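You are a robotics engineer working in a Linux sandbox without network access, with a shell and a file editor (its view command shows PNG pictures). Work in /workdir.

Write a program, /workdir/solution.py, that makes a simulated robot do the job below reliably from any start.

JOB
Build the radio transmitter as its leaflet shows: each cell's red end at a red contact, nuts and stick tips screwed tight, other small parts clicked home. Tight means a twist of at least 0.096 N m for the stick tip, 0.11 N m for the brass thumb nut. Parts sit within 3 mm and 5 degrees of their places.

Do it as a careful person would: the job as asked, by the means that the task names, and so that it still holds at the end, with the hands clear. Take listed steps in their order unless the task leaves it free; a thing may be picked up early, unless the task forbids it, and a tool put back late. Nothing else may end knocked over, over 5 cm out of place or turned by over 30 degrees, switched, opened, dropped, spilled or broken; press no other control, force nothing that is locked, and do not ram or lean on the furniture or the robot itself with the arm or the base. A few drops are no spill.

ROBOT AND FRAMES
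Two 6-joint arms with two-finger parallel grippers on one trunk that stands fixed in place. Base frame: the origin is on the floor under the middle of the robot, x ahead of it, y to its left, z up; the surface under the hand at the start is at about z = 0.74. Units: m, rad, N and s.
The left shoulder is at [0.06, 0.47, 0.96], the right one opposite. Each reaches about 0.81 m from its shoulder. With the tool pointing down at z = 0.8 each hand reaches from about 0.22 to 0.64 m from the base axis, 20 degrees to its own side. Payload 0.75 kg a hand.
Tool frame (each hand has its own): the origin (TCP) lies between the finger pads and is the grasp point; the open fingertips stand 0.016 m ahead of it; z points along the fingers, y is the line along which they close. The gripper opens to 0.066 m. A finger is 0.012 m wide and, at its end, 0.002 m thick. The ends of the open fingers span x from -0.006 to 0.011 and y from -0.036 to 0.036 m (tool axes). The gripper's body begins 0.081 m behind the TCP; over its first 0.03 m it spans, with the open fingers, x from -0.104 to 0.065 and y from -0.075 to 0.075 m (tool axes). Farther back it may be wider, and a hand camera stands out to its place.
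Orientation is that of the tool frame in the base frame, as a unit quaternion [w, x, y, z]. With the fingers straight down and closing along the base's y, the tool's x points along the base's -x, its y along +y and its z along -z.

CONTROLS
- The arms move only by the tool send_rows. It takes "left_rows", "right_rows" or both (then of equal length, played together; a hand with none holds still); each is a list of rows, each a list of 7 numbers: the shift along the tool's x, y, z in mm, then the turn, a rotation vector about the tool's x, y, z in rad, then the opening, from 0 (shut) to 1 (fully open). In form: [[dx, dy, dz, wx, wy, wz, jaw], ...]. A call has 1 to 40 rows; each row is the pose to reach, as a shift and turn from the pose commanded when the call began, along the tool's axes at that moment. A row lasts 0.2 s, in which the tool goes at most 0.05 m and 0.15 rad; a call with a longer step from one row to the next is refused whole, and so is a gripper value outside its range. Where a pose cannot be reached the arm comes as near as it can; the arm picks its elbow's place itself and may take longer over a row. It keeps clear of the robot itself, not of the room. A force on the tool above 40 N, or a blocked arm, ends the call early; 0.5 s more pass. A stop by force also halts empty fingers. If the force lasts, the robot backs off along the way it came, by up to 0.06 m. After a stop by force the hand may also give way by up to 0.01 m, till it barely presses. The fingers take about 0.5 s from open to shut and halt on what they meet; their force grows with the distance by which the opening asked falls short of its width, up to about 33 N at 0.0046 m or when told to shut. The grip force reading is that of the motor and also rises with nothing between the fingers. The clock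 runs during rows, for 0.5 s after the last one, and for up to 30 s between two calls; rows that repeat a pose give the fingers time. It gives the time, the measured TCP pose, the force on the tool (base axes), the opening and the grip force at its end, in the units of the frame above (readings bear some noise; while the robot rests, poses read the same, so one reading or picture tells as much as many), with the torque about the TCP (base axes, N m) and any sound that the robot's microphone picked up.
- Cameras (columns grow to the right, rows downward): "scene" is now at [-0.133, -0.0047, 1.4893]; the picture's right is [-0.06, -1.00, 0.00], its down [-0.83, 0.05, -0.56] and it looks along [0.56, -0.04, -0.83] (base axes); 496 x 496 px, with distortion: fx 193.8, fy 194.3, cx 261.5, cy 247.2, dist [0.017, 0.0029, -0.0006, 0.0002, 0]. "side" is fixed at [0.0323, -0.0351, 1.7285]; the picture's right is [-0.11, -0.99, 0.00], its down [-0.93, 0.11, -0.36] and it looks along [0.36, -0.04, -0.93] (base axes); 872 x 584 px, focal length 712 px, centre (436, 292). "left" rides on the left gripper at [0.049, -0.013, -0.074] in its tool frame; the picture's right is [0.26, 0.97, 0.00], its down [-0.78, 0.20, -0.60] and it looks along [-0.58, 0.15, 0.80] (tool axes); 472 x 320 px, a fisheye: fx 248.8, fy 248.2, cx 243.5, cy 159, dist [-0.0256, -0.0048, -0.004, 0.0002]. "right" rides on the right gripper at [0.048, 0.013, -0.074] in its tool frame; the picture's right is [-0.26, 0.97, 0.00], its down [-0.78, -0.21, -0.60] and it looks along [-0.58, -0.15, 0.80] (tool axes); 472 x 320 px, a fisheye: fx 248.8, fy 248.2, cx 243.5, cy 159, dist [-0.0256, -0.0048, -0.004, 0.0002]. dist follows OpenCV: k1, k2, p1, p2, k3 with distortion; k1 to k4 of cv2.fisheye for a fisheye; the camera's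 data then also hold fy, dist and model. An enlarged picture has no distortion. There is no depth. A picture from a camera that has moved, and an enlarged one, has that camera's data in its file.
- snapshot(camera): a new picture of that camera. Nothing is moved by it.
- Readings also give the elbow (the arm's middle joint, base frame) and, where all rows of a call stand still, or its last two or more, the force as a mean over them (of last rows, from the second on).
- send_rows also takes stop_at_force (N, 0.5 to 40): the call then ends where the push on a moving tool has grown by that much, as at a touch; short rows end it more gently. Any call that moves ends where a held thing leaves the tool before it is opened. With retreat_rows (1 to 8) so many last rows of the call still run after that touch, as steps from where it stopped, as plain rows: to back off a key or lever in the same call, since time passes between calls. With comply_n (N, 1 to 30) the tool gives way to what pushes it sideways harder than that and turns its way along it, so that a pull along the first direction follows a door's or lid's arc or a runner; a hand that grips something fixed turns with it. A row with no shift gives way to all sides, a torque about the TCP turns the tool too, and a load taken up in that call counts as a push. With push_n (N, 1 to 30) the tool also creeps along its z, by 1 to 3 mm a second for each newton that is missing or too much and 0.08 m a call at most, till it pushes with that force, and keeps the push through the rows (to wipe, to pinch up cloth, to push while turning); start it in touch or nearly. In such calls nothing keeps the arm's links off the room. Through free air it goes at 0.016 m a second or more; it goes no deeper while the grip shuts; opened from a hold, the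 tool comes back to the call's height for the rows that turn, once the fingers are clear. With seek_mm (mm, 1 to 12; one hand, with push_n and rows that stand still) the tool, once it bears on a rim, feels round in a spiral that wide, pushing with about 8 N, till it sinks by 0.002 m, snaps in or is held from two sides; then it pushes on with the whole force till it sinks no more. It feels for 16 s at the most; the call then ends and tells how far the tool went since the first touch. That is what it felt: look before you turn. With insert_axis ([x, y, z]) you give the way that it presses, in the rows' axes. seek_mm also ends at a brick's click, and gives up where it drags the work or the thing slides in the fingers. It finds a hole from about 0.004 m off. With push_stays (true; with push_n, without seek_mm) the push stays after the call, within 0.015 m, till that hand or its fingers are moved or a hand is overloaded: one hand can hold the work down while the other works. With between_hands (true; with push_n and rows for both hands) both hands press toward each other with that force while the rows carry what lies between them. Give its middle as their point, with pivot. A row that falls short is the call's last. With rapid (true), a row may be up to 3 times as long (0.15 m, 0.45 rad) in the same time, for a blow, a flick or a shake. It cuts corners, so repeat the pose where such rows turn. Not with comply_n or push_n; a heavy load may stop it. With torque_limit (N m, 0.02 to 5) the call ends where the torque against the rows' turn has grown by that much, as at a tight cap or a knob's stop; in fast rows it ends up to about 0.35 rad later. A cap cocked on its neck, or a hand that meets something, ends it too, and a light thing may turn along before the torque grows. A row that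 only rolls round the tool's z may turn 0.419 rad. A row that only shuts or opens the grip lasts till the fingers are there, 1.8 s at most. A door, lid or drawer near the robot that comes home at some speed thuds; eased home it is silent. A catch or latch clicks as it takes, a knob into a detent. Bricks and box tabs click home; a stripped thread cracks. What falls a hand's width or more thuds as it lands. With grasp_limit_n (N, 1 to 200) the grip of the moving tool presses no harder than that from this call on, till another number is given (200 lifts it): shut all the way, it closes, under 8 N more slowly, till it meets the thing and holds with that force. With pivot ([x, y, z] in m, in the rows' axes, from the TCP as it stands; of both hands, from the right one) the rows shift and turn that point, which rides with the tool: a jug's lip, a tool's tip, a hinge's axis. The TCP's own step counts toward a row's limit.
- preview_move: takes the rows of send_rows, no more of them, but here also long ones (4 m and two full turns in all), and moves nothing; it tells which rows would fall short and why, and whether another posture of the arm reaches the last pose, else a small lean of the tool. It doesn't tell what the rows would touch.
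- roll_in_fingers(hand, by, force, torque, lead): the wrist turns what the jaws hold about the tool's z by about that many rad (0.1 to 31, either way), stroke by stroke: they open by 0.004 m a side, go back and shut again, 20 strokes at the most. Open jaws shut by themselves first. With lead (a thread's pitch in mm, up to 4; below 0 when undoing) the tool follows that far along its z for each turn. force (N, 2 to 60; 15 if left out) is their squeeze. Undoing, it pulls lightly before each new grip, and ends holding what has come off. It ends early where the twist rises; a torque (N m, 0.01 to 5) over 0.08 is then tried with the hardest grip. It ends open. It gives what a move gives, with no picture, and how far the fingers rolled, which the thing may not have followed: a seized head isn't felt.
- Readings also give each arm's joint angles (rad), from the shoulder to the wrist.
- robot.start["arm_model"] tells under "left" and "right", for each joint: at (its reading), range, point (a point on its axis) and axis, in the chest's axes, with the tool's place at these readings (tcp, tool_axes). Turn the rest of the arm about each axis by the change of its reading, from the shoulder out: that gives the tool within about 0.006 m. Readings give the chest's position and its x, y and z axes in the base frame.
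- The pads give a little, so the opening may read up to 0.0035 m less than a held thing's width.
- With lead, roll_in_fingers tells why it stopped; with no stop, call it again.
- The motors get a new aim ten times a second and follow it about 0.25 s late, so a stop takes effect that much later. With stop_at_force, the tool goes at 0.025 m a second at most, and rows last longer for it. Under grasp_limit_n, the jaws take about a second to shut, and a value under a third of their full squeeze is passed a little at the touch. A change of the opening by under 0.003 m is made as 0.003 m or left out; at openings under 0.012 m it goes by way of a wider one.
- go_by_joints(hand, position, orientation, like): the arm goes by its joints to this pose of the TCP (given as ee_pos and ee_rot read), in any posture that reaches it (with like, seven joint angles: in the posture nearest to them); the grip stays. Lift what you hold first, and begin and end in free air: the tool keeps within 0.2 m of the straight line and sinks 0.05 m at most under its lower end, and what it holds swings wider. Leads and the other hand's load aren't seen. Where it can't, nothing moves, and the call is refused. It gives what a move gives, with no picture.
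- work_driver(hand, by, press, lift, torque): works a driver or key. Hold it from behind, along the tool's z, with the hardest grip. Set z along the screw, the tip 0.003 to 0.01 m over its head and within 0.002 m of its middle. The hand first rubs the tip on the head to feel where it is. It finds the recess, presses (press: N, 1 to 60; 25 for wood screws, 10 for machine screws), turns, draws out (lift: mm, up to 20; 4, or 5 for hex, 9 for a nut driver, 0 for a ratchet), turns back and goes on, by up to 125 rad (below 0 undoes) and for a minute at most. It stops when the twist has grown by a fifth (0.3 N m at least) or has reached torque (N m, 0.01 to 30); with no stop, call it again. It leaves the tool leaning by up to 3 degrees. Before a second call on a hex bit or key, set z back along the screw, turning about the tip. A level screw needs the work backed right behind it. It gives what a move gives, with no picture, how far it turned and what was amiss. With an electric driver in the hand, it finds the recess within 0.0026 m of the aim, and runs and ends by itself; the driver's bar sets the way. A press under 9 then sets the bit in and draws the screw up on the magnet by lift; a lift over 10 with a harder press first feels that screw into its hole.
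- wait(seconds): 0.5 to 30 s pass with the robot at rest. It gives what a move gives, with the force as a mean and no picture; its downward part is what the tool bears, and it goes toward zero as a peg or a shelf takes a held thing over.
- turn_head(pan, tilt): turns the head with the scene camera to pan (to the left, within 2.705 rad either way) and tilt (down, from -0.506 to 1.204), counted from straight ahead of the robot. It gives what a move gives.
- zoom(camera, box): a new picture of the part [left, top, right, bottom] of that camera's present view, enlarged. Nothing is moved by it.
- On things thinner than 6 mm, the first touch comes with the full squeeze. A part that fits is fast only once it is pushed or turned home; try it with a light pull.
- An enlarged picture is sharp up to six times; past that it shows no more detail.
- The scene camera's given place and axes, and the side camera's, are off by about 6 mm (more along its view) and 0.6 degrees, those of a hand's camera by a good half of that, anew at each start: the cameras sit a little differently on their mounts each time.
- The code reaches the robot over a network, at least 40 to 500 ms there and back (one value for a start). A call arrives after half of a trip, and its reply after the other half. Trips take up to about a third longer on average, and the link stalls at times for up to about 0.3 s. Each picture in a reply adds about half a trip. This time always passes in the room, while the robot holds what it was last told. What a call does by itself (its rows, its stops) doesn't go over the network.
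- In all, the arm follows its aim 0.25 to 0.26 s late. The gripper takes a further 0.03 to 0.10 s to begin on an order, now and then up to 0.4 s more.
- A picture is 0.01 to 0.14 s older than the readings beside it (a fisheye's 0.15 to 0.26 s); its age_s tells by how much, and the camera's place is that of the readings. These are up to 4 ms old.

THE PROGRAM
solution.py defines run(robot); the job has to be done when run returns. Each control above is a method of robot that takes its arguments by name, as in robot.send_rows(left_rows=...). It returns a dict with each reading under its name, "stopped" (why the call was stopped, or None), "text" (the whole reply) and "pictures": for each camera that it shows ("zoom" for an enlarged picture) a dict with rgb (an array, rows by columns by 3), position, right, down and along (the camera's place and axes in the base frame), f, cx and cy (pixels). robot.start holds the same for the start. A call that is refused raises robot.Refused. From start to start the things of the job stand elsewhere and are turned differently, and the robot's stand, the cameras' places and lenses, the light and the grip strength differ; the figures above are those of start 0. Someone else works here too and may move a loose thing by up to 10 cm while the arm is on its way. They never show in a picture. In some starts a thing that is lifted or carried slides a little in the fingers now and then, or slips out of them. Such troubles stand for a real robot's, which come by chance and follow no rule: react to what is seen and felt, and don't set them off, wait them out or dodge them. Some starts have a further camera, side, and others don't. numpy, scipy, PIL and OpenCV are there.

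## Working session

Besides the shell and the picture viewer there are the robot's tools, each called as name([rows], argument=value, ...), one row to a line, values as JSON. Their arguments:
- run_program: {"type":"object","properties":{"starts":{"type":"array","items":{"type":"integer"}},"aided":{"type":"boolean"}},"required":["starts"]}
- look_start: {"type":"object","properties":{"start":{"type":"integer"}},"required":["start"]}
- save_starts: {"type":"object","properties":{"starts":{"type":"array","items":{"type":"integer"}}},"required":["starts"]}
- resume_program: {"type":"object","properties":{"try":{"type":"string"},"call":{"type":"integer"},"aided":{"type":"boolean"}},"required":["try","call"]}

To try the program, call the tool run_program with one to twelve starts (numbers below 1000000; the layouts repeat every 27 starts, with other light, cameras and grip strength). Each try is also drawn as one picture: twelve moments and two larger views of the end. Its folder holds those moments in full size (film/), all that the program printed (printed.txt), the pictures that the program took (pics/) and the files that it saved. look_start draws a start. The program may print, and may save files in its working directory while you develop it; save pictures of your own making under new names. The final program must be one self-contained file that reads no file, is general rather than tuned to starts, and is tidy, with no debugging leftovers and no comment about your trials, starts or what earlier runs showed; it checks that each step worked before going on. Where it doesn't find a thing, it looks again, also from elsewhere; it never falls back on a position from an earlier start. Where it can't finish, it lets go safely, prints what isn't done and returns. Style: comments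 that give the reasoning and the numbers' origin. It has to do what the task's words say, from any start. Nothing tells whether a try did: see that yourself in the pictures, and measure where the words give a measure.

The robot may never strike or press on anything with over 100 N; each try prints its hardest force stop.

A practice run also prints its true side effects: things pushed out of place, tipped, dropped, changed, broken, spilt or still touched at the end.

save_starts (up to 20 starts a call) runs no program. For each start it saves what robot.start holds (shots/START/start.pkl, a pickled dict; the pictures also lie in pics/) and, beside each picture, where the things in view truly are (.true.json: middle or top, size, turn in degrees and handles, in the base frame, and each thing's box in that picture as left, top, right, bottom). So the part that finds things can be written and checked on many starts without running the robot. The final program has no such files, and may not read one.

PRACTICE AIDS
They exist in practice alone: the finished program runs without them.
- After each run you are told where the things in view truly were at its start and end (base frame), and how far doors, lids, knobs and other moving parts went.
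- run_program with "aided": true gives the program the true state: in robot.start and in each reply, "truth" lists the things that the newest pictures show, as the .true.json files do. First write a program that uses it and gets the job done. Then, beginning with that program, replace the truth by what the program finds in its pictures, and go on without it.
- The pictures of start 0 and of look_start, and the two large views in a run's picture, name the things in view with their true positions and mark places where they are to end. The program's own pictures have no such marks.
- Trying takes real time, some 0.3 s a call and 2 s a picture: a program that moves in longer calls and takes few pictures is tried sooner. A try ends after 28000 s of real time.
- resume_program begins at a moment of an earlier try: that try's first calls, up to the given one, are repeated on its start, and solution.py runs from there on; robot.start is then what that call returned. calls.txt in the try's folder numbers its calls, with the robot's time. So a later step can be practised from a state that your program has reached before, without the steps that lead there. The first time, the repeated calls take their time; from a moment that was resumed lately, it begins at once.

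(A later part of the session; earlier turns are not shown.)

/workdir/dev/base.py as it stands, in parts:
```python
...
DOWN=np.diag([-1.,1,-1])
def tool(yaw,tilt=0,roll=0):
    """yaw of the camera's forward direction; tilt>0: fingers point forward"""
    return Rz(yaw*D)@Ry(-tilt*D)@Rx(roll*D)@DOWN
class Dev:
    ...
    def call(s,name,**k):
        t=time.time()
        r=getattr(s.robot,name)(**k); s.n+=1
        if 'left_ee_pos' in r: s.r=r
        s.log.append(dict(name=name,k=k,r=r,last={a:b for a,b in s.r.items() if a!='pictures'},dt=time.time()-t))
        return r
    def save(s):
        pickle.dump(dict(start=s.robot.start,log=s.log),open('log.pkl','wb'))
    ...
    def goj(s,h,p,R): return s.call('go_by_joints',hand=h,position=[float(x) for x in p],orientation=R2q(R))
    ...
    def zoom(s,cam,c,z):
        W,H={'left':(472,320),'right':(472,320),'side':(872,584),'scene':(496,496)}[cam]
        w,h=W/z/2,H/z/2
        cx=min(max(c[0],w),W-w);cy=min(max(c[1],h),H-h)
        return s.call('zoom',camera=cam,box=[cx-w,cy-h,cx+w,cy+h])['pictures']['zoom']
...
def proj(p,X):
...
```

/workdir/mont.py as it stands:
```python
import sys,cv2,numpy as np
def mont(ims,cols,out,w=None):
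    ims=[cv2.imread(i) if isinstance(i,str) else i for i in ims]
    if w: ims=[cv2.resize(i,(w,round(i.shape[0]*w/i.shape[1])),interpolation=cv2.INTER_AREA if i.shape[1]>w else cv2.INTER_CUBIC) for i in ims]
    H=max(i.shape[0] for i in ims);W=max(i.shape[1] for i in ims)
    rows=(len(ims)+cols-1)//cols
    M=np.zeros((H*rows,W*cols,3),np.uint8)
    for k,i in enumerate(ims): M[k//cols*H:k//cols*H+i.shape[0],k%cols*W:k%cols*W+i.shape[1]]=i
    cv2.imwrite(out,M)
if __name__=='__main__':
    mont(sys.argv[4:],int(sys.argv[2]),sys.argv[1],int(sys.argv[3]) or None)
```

View /tmp/m.png

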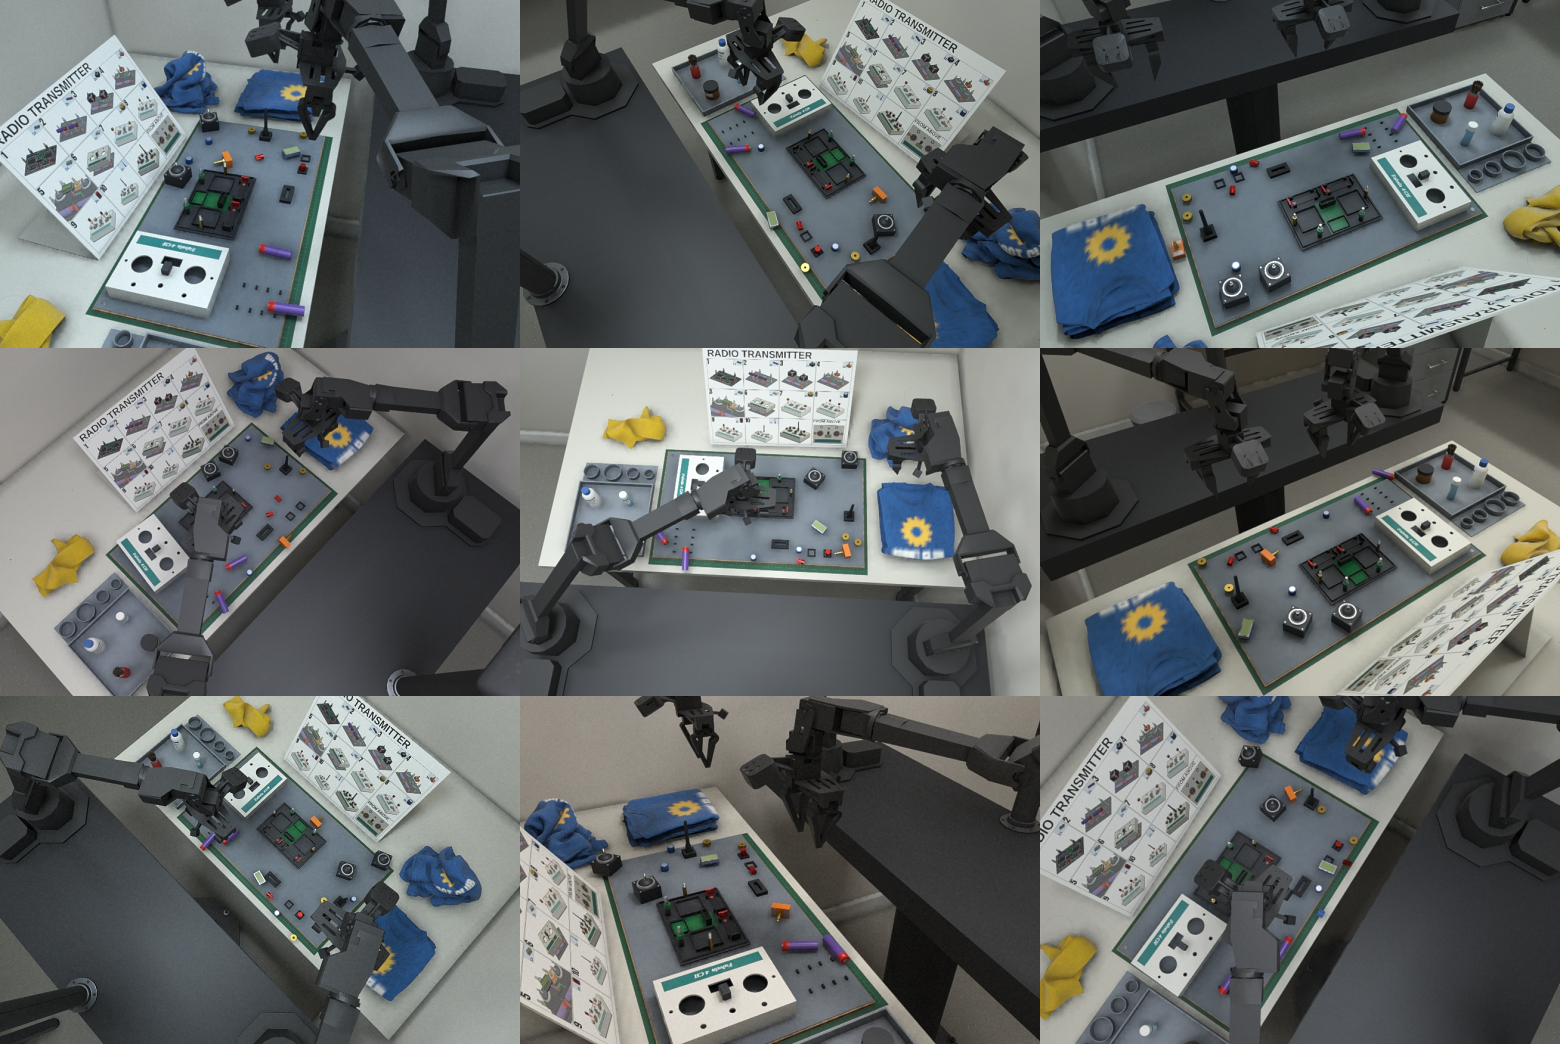

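View /tmp/m2.png

```text
The path /tmp/m2.png does not exist. Please provide a valid path.
```

```bash
cd /workdir; P=runs/005_start0/pics; python3 mont.py /tmp/m.png 2 700 $P/004_zoom.png $P/006_zoom.png $P/009_zoom.png;  python3 mont.py /tmp/m2.png 3 0 $P/011_right.png $P/012_zoom.png $P/013_zoom.png $P/016_right.png $P/017_zoom.png $P/019_right.png $P/020_zoom.png $P/021_zoom.png
```

```text
(no output)
```

View /tmp/m.png

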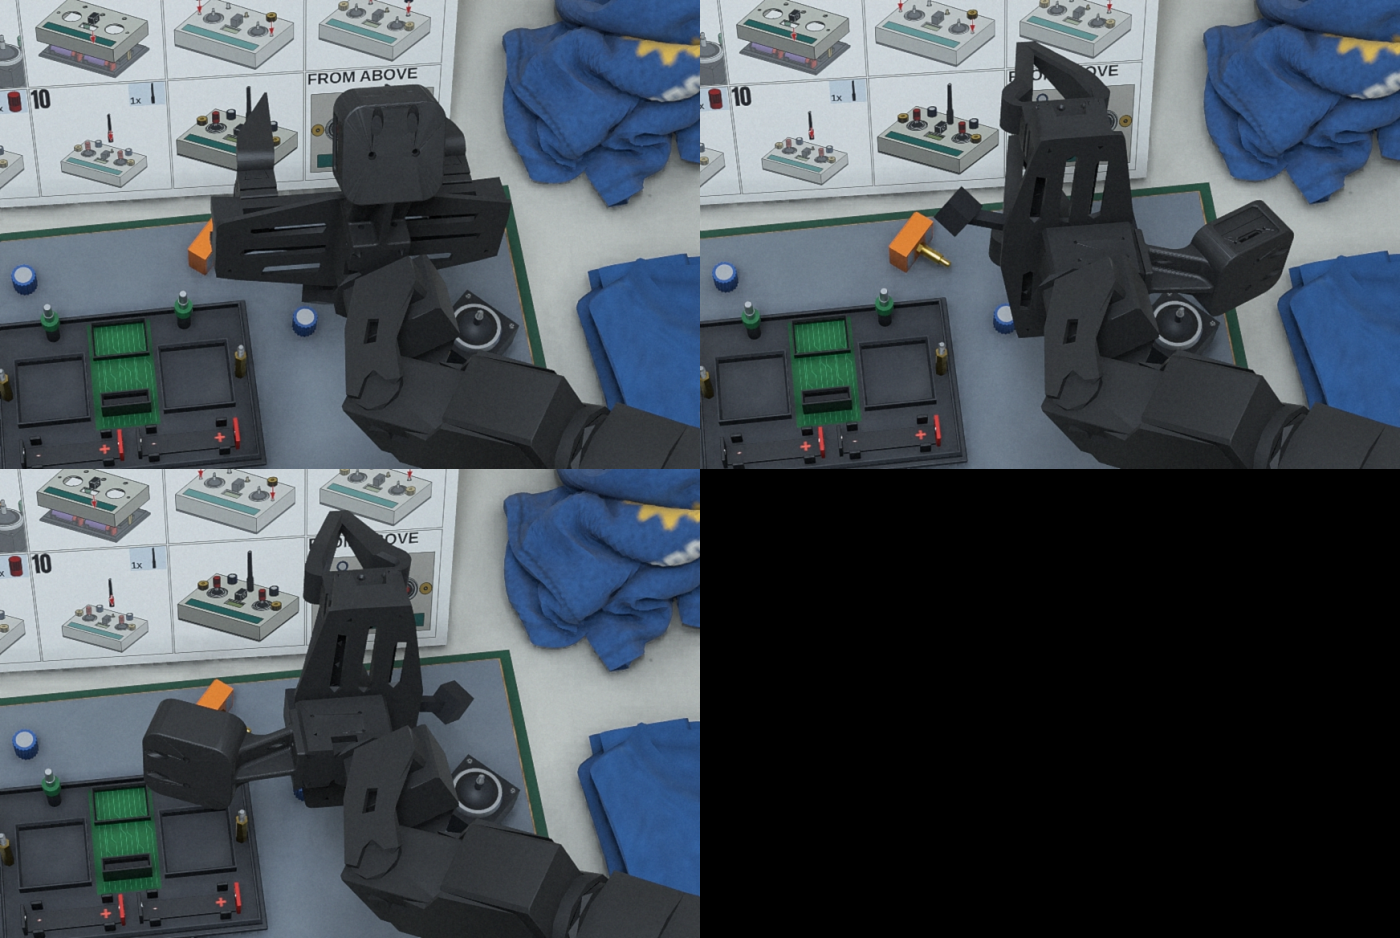

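View /tmp/m2.png

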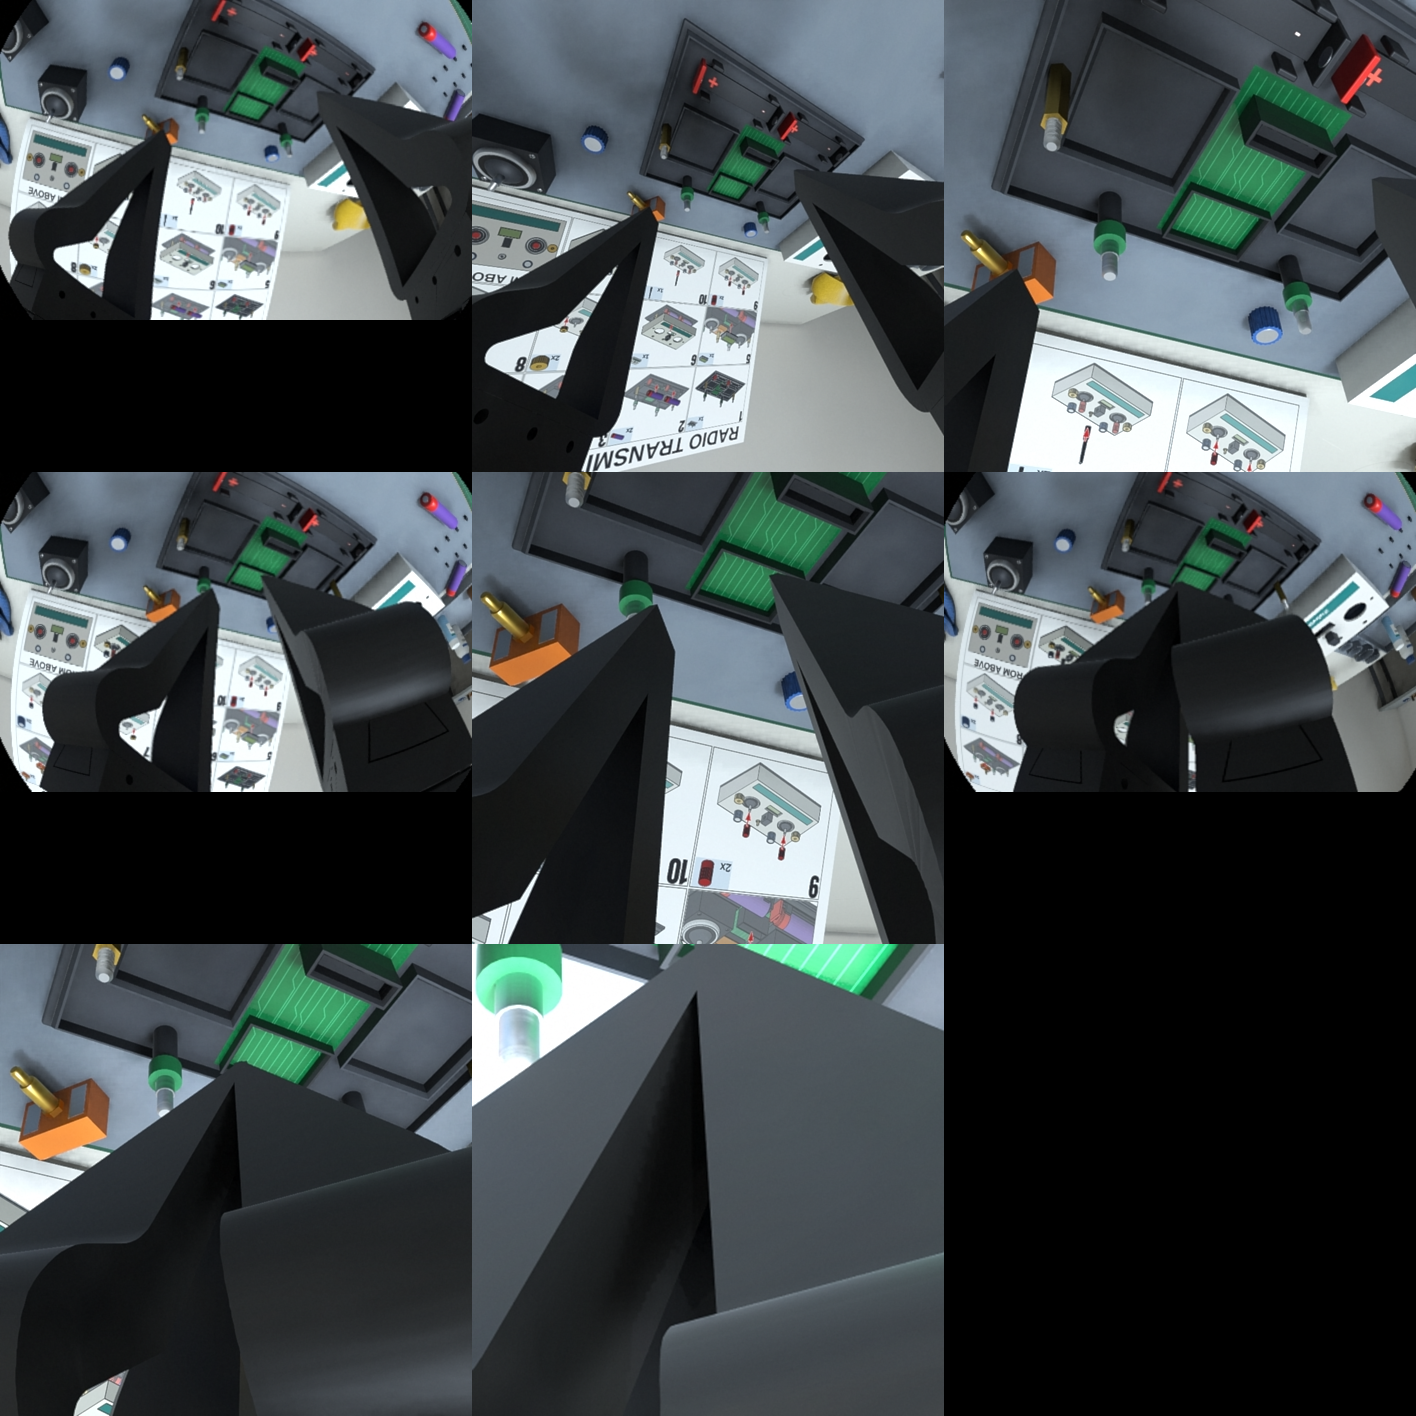

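```bash
cd /workdir; cat >> dev/base.py <<'E'
SH={'left':np.array([0.06,0.47,0.96]),'right':np.array([0.06,-0.47,0.96])}
def reach(h,p,R): return np.linalg.norm(np.asarray(p)-0.2*R[:,2]-SH[h])
CAMP={'left':np.array([0.0488,-0.0128,-0.0742]),'right':np.array([0.0488,0.0128,-0.0742])}
CAMA={'left':np.array([-0.577,0.1523,0.8024]),'right':np.array([-0.577,-0.1523,0.8024])}
E
cat > solution.py <<'E'
import sys; sys.path.insert(0,'/workdir/dev')
from base import *
def run(robot):
    d=Dev(robot)
    side=robot.start['pictures']['side']
    park={'left':[0.33,0.42,1.0],'right':[0.33,-0.45,1.0]}
    for h in park: d.goj(h,park[h],DOWN)
    r=d.call('snapshot',camera='side')
    T=r['truth']; T=T['things'] if isinstance(T,dict) else T
    aer=[t for t in T if t['name']=='transmitter aerial'][0]
    C=np.array(aer['centre'])-[0.435,-0.275,0.794]+[0.485,-0.02,0.748]
    d.zoom('side',proj(side,C+[0,0,0.02])[0],3.8); d.log[-1]['tag']='case'
    for t in T:
        if t['name'] in('grey project board','transmitter case','folded club t-shirt','dusting brush','flux jar'): continue
        d.zoom('side',proj(side,t['centre'])[0],3.8 if 'cover' in t['name'] else 6); d.log[-1]['tag']=t['name']; d.log[-1]['t']=t
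    sc=robot.start['pictures']['scene']
    for dy in (0,0.19,-0.19):
        d.zoom('scene',proj(sc,C+[-0.04,dy,0])[0],6); d.log[-1]['tag']='scene'
    rng=np.random.default_rng(1)
    for h in ('right','left'):
        n=0
        for i in range(3000):
            s=1 if h=='right' else -1
            yaw=rng.uniform(-40,130)*s if rng.random()<0.6 else rng.uniform(130,260)*s
            R=tool(yaw,rng.uniform(-45,25),rng.uniform(-20,20))
            dist=rng.uniform(0.19,0.27)
            look=R@(CAMA[h]+[0.25,0,0.18]); look/=np.linalg.norm(look)
            p=C+[0,0,0.02]-dist*look-R@CAMP[h]
            if reach(h,p,R)>0.59 or p[2]<0.865 or (p+R@[-0.104,0,-0.081])[2]<0.88 or (p+R@[-0.104,0,-0.081])[0]>0.6 or look[2]>-0.6: continue
            try: d.goj(h,p,R)
            except robot.Refused as e: print('refused',e); continue
            d.call('wait',seconds=0.5)
            d.zoom(h,(243,105),1.7); d.log[-1]['tag']='hand '+h
            n+=1
            if n>=16: break
        d.goj(h,park[h],DOWN)
    d.save()
    print(r['truth'].keys() if isinstance(r['truth'],dict) else 'list', d.log[-2]['r'].get('truth'))
E
```

```text
(no output)
```

run_program(starts=[0,1,27], aided=true)

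```text
start 0: the program ran to its end; ended at 120 s after 119 calls; force stops 0; side effects: none; picture: runs/006_start0/film.png
truly, at the start (base frame, m): stick unit middle [0.496, -0.273, 0.776], turned -136.0 degrees; stick unit middle [0.566, -0.212, 0.776], turned -177.0 degrees; transmitter cover middle [0.51, 0.185, 0.773], turned 0.0 degrees; lithium cell middle [0.337, 0.114, 0.757], turned -77.0 degrees; stick tip middle [0.349, -0.157, 0.754], turned 111.0 degrees; trim knob middle [0.584, 0.046, 0.756], turned 93.0 degrees; brass thumb nut middle [0.297, -0.303, 0.754], turned -154.0 degrees; lithium cell middle [0.372, 0.259, 0.757], turned 41.0 degrees; stick tip middle [0.32, -0.215, 0.758], turned -90.0 degrees; trim knob middle [0.527, -0.156, 0.756], turned -172.0 degrees; brass thumb nut middle [0.37, -0.265, 0.754], turned -90.0 degrees; display module middle [0.273, -0.13, 0.754], turned 31.0 degrees; radio module middle [0.587, -0.104, 0.76], turned -40.0 degrees; transmitter aerial middle [0.435, -0.275, 0.794], turned -90.0 degrees; grey project board middle [0.455, -0.02, 0.75], turned -90.0 degrees; transmitter case middle [0.485, -0.02, 0.773], turned -90.0 degrees
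truly, at the end (base frame, m): stick unit middle [0.496, -0.273, 0.776], turned -136.0 degrees; stick unit middle [0.566, -0.212, 0.776], turned -177.0 degrees; transmitter cover middle [0.51, 0.185, 0.773], turned 0.0 degrees; lithium cell middle [0.337, 0.114, 0.757], turned -77.0 degrees; stick tip middle [0.349, -0.157, 0.754], turned 111.0 degrees; trim knob middle [0.584, 0.046, 0.756], turned 93.0 degrees; brass thumb nut middle [0.297, -0.303, 0.754], turned -154.0 degrees; lithium cell middle [0.372, 0.259, 0.757], turned 41.0 degrees; stick tip middle [0.32, -0.215, 0.758], turned -90.0 degrees; trim knob middle [0.527, -0.156, 0.756], turned -172.0 degrees; brass thumb nut middle [0.37, -0.265, 0.754], turned -90.0 degrees; display module middle [0.273, -0.13, 0.754], turned 31.0 degrees; radio module middle [0.587, -0.104, 0.76], turned -40.0 degrees; transmitter aerial middle [0.435, -0.275, 0.794], turned -90.0 degrees; dusting brush middle [0.34, 0.465, 0.783], turned -90.0 degrees; flux jar middle [0.345, 0.365, 0.765], turned -90.0 degrees
list [{'name': 'stick unit', 'centre': [0.496, -0.273, 0.776], 'size': [0.046, 0.046, 0.057], 'yaw': -136.0, 'tilt': 0, 'foot_top_z': [0.748, 0.805]}, {'name': 'stick unit', 'centre': [0.566, -0.212, 0.776], 'size': [0.046, 0.046, 0.057], 'yaw': -177.0, 'tilt': 0, 'foot_top_z': [0.748, 0.805]}, {'name': 'transmitter cover', 'centre': [0.51, 0.185, 0.773], 'size': [0.19, 0.132, 0.05], 'yaw': 0.0, 'tilt': 0, 'foot_top_z': [0.748, 0.798]}, {'name': 'lithium cell', 'centre': [0.337, 0.114, 0.757], 'size': [0.065, 0.018, 0.018], 'yaw': -77.0, 'tilt': 0, 'foot_top_z': [0.748, 0.766]}, {'name': 'stick tip', 'centre': [0.349, -0.157, 0.754], 'size': [0.013, 0.013, 0.02], 'yaw': 111.0, 'tilt': 90, 'foot_top_z': [0.746, 0.762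]}, {'name': 'trim knob', 'centre': [0.584, 0.046, 0.756], 'size': [0.018, 0.018, 0.015], 'yaw': 93.0, 'tilt': 0, 'foot_top_z': [0.748, 0.763]}, {'name': 'brass thumb nut', 'centre': [0.297, -0.303, 0.754], 'size': [0.02, 0.02, 0.013], 'yaw': -154.0, 'tilt': 0, 'foot_top_z': [0.748, 0.761]}, {'name': 'lithium cell', 'centre': [0.372, 0.259, 0.757], 'size': [0.065, 0.018, 0.018], 'yaw': 41.0, 'tilt': 0, 'foot_top_z': [0.748, 0.766]}, {'name': 'stick tip', 'centre': [0.32, -0.215, 0.758], 'size': [0.013, 0.013, 0.02], 'yaw': -90.0, 'tilt': 0, 'foot_top_z': [0.748, 0.768]}, {'name': 'trim knob', 'centre': [0.527, -0.156, 0.756], 'size': [0.018, 0.018, 0.015], 'yaw': -172.0, 'tilt': 0, 'foot_top_z': [0.748, 0.763]}, {'name': 'brass thumb nut', 'centre': [0.37, -0.265, 0.754], 'size': [0.02, 0.02, 0.013], 'yaw': -90.0, 'tilt': 0, 'foot_top_z': [0.748, 0.761]}, {'name': 'display module', 'centre': [0.273, -0.13, 0.754], 'size': [0.042, 0.024, 0.019], 'yaw': 31.0, 'tilt': 48, 'foot_top_z': [0.735, 0.773]}, {'name': 'radio module', 'centre': [0.587, -0.104, 0.76], 'size': [0.036, 0.024, 0.043], 'yaw': -40.0, 'tilt': 90, 'foot_top_z': [0.748, 0.772]}, {'name': 'transmitter aerial', 'centre': [0.435, -0.275, 0.794], 'size': [0.013, 0.013, 0.092], 'yaw': -90.0, 'tilt': 0, 'foot_top_z': [0.748, 0.84]}, {'name': 'grey project board', 'centre': [0.455, -0.02, 0.75], 'size': [0.6, 0.34, 0.02], 'yaw': -90.0, 'tilt': 0, 'foot_top_z': [0.74, 0.76]}, {'name': 'transmitter case', 'centre': [0.485, -0.02, 0.773], 'size': [0.19, 0.132, 0.051], 'yaw': -90.0, 'tilt': 0, 'foot_top_z': [0.748, 0.799]}]

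start 1: the program ran to its end; ended at 121 s after 119 calls; force stops 0; side effects: none; picture: runs/006_start1/film.png
truly, at the start (base frame, m): stick unit middle [0.595, -0.07, 0.776], turned -98.0 degrees; stick unit middle [0.592, -0.288, 0.776], turned -64.0 degrees; transmitter cover middle [0.51, 0.185, 0.773], turned 0.0 degrees; lithium cell middle [0.286, 0.205, 0.757], turned 4.0 degrees; stick tip middle [0.32, -0.17, 0.758], turned -90.0 degrees; trim knob middle [0.594, -0.137, 0.756], turned -74.0 degrees; brass thumb nut middle [0.34, -0.299, 0.754], turned -76.0 degrees; lithium cell middle [0.331, 0.087, 0.757], turned -3.0 degrees; stick tip middle [0.431, -0.189, 0.755], turned 29.0 degrees; trim knob middle [0.571, -0.22, 0.756], turned -157.0 degrees; brass thumb nut middle [0.475, -0.287, 0.754], turned -162.0 degrees; display module middle [0.357, -0.219, 0.757], turned 34.0 degrees; radio module middle [0.513, -0.147, 0.76], turned 124.0 degrees; transmitter aerial middle [0.435, -0.275, 0.794], turned -90.0 degrees; folded club t-shirt middle [0.43, -0.468, 0.771], turned -89.0 degrees; folded club t-shirt middle [0.438, -0.463, 0.75], turned -91.0 degrees
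truly, at the end (base frame, m): stick unit middle [0.595, -0.07, 0.776], turned -98.0 degrees; stick unit middle [0.592, -0.288, 0.776], turned -64.0 degrees; transmitter cover middle [0.51, 0.185, 0.773], turned 0.0 degrees; lithium cell middle [0.286, 0.205, 0.757], turned 4.0 degrees; stick tip middle [0.32, -0.17, 0.758], turned -90.0 degrees; trim knob middle [0.594, -0.137, 0.756], turned -74.0 degrees; brass thumb nut middle [0.34, -0.299, 0.754], turned -76.0 degrees; lithium cell middle [0.331, 0.087, 0.757], turned -3.0 degrees; stick tip middle [0.431, -0.189, 0.755], turned 29.0 degrees; trim knob middle [0.571, -0.22, 0.756], turned -157.0 degrees; brass thumb nut middle [0.475, -0.287, 0.754], turned -162.0 degrees; display module middle [0.357, -0.219, 0.757], turned 34.0 degrees; radio module middle [0.513, -0.147, 0.76], turned 124.0 degrees; transmitter aerial middle [0.435, -0.275, 0.794], turned -90.0 degrees; dusting brush middle [0.34, 0.465, 0.783], turned -90.0 degrees; flux jar middle [0.345, 0.365, 0.765], turned -90.0 degrees
list [{'name': 'stick unit', 'centre': [0.595, -0.07, 0.776], 'size': [0.046, 0.046, 0.057], 'yaw': -98.0, 'tilt': 0, 'foot_top_z': [0.748, 0.805]}, {'name': 'stick unit', 'centre': [0.592, -0.288, 0.776], 'size': [0.046, 0.046, 0.057], 'yaw': -64.0, 'tilt': 0, 'foot_top_z': [0.748, 0.805]}, {'name': 'transmitter cover', 'centre': [0.51, 0.185, 0.773], 'size': [0.19, 0.132, 0.05], 'yaw': 0.0, 'tilt': 0, 'foot_top_z': [0.748, 0.798]}, {'name': 'lithium cell', 'centre': [0.286, 0.205, 0.757], 'size': [0.065, 0.018, 0.018], 'yaw': 4.0, 'tilt': 0, 'foot_top_z': [0.748, 0.766]}, {'name': 'stick tip', 'centre': [0.32, -0.17, 0.758], 'size': [0.013, 0.013, 0.02], 'yaw': -90.0, 'tilt': 0, 'foot_top_z': [0.748, 0.768]}, {'name':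 'trim knob', 'centre': [0.594, -0.137, 0.756], 'size': [0.018, 0.018, 0.015], 'yaw': -74.0, 'tilt': 0, 'foot_top_z': [0.748, 0.763]}, {'name': 'brass thumb nut', 'centre': [0.34, -0.299, 0.754], 'size': [0.02, 0.02, 0.013], 'yaw': -76.0, 'tilt': 0, 'foot_top_z': [0.748, 0.761]}, {'name': 'lithium cell', 'centre': [0.331, 0.087, 0.757], 'size': [0.065, 0.018, 0.018], 'yaw': -3.0, 'tilt': 0, 'foot_top_z': [0.748, 0.766]}, {'name': 'stick tip', 'centre': [0.431, -0.189, 0.755], 'size': [0.013, 0.013, 0.02], 'yaw': 29.0, 'tilt': 90, 'foot_top_z': [0.748, 0.761]}, {'name': 'trim knob', 'centre': [0.571, -0.22, 0.756], 'size': [0.018, 0.018, 0.015], 'yaw': -157.0, 'tilt': 0, 'foot_top_z': [0.748, 0.763]}, {'name': 'brass thumb nut', 'centre': [0.475, -0.287, 0.754], 'size': [0.02, 0.02, 0.013], 'yaw': -162.0, 'tilt': 0, 'foot_top_z': [0.748, 0.761]}, {'name': 'display module', 'centre': [0.357, -0.219, 0.757], 'size': [0.042, 0.024, 0.019], 'yaw': 34.0, 'tilt': 0, 'foot_top_z': [0.748, 0.767]}, {'name': 'radio module', 'centre': [0.513, -0.147, 0.76], 'size': [0.036, 0.024, 0.043], 'yaw': 124.0, 'tilt': 90, 'foot_top_z': [0.748, 0.772]}, {'name': 'transmitter aerial', 'centre': [0.435, -0.275, 0.794], 'size': [0.013, 0.013, 0.092], 'yaw': -90.0, 'tilt': 0, 'foot_top_z': [0.748, 0.84]}, {'name': 'grey project board', 'centre': [0.455, -0.02, 0.75], 'size': [0.6, 0.34, 0.02], 'yaw': -90.0, 'tilt': 0, 'foot_top_z': [0.74, 0.76]}, {'name': 'transmitter case', 'centre': [0.485, -0.02, 0.773], 'size': [0.19, 0.132, 0.051], 'yaw': -90.0, 'tilt': 0, 'foot_top_z': [0.748, 0.799]}]

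start 27: the program ran to its end; ended at 118 s after 119 calls; force stops 0; side effects: none; picture: runs/006_start27/film.png
truly, at the start (base frame, m): stick unit middle [0.496, -0.273, 0.776], turned -136.0 degrees; stick unit middle [0.566, -0.212, 0.776], turned -177.0 degrees; transmitter cover middle [0.51, 0.185, 0.773], turned 0.0 degrees; lithium cell middle [0.337, 0.114, 0.757], turned -77.0 degrees; stick tip middle [0.349, -0.157, 0.754], turned 111.0 degrees; trim knob middle [0.584, 0.046, 0.756], turned 93.0 degrees; brass thumb nut middle [0.297, -0.303, 0.754], turned -154.0 degrees; lithium cell middle [0.372, 0.259, 0.757], turned 41.0 degrees; stick tip middle [0.32, -0.215, 0.758], turned -90.0 degrees; trim knob middle [0.527, -0.156, 0.756], turned -172.0 degrees; brass thumb nut middle [0.37, -0.265, 0.754], turned -90.0 degrees; display module middle [0.273, -0.13, 0.754], turned 31.0 degrees; radio module middle [0.587, -0.104, 0.76], turned -40.0 degrees; transmitter aerial middle [0.435, -0.275, 0.794], turned -90.0 degrees; grey project board middle [0.455, -0.02, 0.75], turned -90.0 degrees; transmitter case middle [0.485, -0.02, 0.773], turned -90.0 degrees
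truly, at the end (base frame, m): stick unit middle [0.496, -0.273, 0.776], turned -136.0 degrees; stick unit middle [0.566, -0.212, 0.776], turned -177.0 degrees; transmitter cover middle [0.51, 0.185, 0.773], turned 0.0 degrees; lithium cell middle [0.337, 0.114, 0.757], turned -77.0 degrees; stick tip middle [0.349, -0.157, 0.754], turned 111.0 degrees; trim knob middle [0.584, 0.046, 0.756], turned 93.0 degrees; brass thumb nut middle [0.297, -0.303, 0.754], turned -154.0 degrees; lithium cell middle [0.372, 0.259, 0.757], turned 41.0 degrees; stick tip middle [0.32, -0.215, 0.758], turned -90.0 degrees; trim knob middle [0.527, -0.156, 0.756], turned -172.0 degrees; brass thumb nut middle [0.37, -0.265, 0.754], turned -90.0 degrees; display module middle [0.273, -0.13, 0.754], turned 31.0 degrees; radio module middle [0.587, -0.104, 0.76], turned -40.0 degrees; transmitter aerial middle [0.435, -0.275, 0.794], turned -90.0 degrees; dusting brush middle [0.34, 0.465, 0.783], turned -90.0 degrees; flux jar middle [0.345, 0.365, 0.765], turned -90.0 degrees
list [{'name': 'stick unit', 'centre': [0.496, -0.273, 0.776], 'size': [0.046, 0.046, 0.057], 'yaw': -136.0, 'tilt': 0, 'foot_top_z': [0.748, 0.805]}, {'name': 'stick unit', 'centre': [0.566, -0.212, 0.776], 'size': [0.046, 0.046, 0.057], 'yaw': -177.0, 'tilt': 0, 'foot_top_z': [0.748, 0.805]}, {'name': 'transmitter cover', 'centre': [0.51, 0.185, 0.773], 'size': [0.19, 0.132, 0.05], 'yaw': 0.0, 'tilt': 0, 'foot_top_z': [0.748, 0.798]}, {'name': 'lithium cell', 'centre': [0.337, 0.114, 0.757], 'size': [0.065, 0.018, 0.018], 'yaw': -77.0, 'tilt': 0, 'foot_top_z': [0.748, 0.766]}, {'name': 'stick tip', 'centre': [0.349, -0.157, 0.754], 'size': [0.013, 0.013, 0.02], 'yaw': 111.0, 'tilt': 90, 'foot_top_z': [0.746, 0.762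]}, {'name': 'trim knob', 'centre': [0.584, 0.046, 0.756], 'size': [0.018, 0.018, 0.015], 'yaw': 93.0, 'tilt': 0, 'foot_top_z': [0.748, 0.763]}, {'name': 'brass thumb nut', 'centre': [0.297, -0.303, 0.754], 'size': [0.02, 0.02, 0.013], 'yaw': -154.0, 'tilt': 0, 'foot_top_z': [0.748, 0.761]}, {'name': 'lithium cell', 'centre': [0.372, 0.259, 0.757], 'size': [0.065, 0.018, 0.018], 'yaw': 41.0, 'tilt': 0, 'foot_top_z': [0.748, 0.766]}, {'name': 'stick tip', 'centre': [0.32, -0.215, 0.758], 'size': [0.013, 0.013, 0.02], 'yaw': -90.0, 'tilt': 0, 'foot_top_z': [0.748, 0.768]}, {'name': 'trim knob', 'centre': [0.527, -0.156, 0.756], 'size': [0.018, 0.018, 0.015], 'yaw': -172.0, 'tilt': 0, 'foot_top_z': [0.748, 0.763]}, {'name': 'brass thumb nut', 'centre': [0.37, -0.265, 0.754], 'size': [0.02, 0.02, 0.013], 'yaw': -90.0, 'tilt': 0, 'foot_top_z': [0.748, 0.761]}, {'name': 'display module', 'centre': [0.273, -0.13, 0.754], 'size': [0.042, 0.024, 0.019], 'yaw': 31.0, 'tilt': 48, 'foot_top_z': [0.735, 0.773]}, {'name': 'radio module', 'centre': [0.587, -0.104, 0.76], 'size': [0.036, 0.024, 0.043], 'yaw': -40.0, 'tilt': 90, 'foot_top_z': [0.748, 0.772]}, {'name': 'transmitter aerial', 'centre': [0.435, -0.275, 0.794], 'size': [0.013, 0.013, 0.092], 'yaw': -90.0, 'tilt': 0, 'foot_top_z': [0.748, 0.84]}, {'name': 'grey project board', 'centre': [0.455, -0.02, 0.75], 'size': [0.6, 0.34, 0.02], 'yaw': -90.0, 'tilt': 0, 'foot_top_z': [0.74, 0.76]}, {'name': 'transmitter case', 'centre': [0.485, -0.02, 0.773], 'size': [0.19, 0.132, 0.051], 'yaw': -90.0, 'tilt': 0, 'foot_top_z': [0.748, 0.799]}]
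```

```bash
cd /workdir; cat > dev/ld.py <<'E'
import sys; sys.path.insert(0,'/workdir/dev'); sys.path.insert(0,'/workdir')
from base import *
from mont import mont
def load(run): return pickle.load(open(f'/workdir/runs/{run}/log.pkl','rb'))
def pic(l): return list(l['r']['pictures'].values())[0]
def bgr(p): return np.ascontiguousarray(p['rgb'][...,::-1])
E
cat > /tmp/a.py <<'E'
import sys; sys.path.insert(0,'/workdir/dev')
from ld import *
ims=[]
for name in ['lithium cell','radio module','display module','stick unit','transmitter aerial']:
  for run in ['006_start0','006_start1','006_start27']:
    for l in load(run)['log']:
        if l.get('tag')==name:
            p=pic(l); c=proj(p,l['t']['centre'])[0].astype(int); w=150
            im=cv2.copyMakeBorder(bgr(p),w,w,w,w,0)[c[1]:c[1]+2*w,c[0]:c[0]+2*w]; ims.append(im); break
mont(ims,5,'/tmp/m.png')
E
python3 /tmp/a.py
```

```text
(no output)
```

View /tmp/m.png

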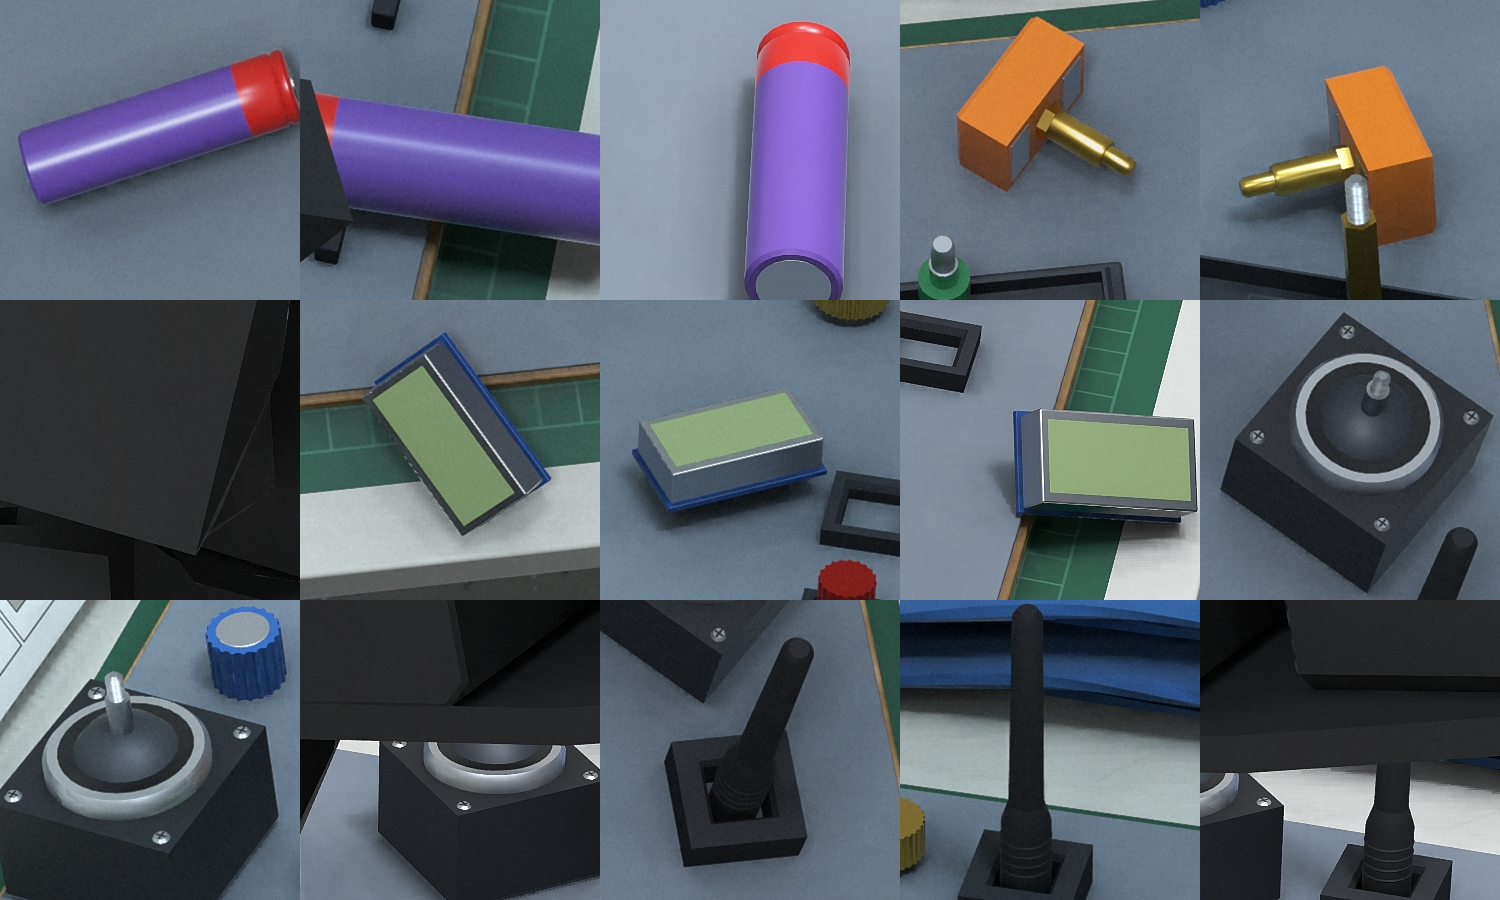

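```bash
cd /workdir; cat > /tmp/a.py <<'E'
import sys; sys.path.insert(0,'/workdir/dev')
from ld import *
ims=[]
for run in ['006_start0','006_start1','006_start27']:
    for l in load(run)['log']:
        if l.get('tag')=='case':
            im=bgr(pic(l)); im=(255*(im/255.)**0.6).astype(np.uint8); cv2.imwrite(f'/tmp/case_{run}.png',im)
L=[l for l in load('006_start0')['log'] if l.get('tag','').startswith('hand')]
mont([bgr(pic(l)) for l in L[:4]+L[16:18]],3,'/tmp/m.png')
E
python3 /tmp/a.py
```

```text
(no output)
```

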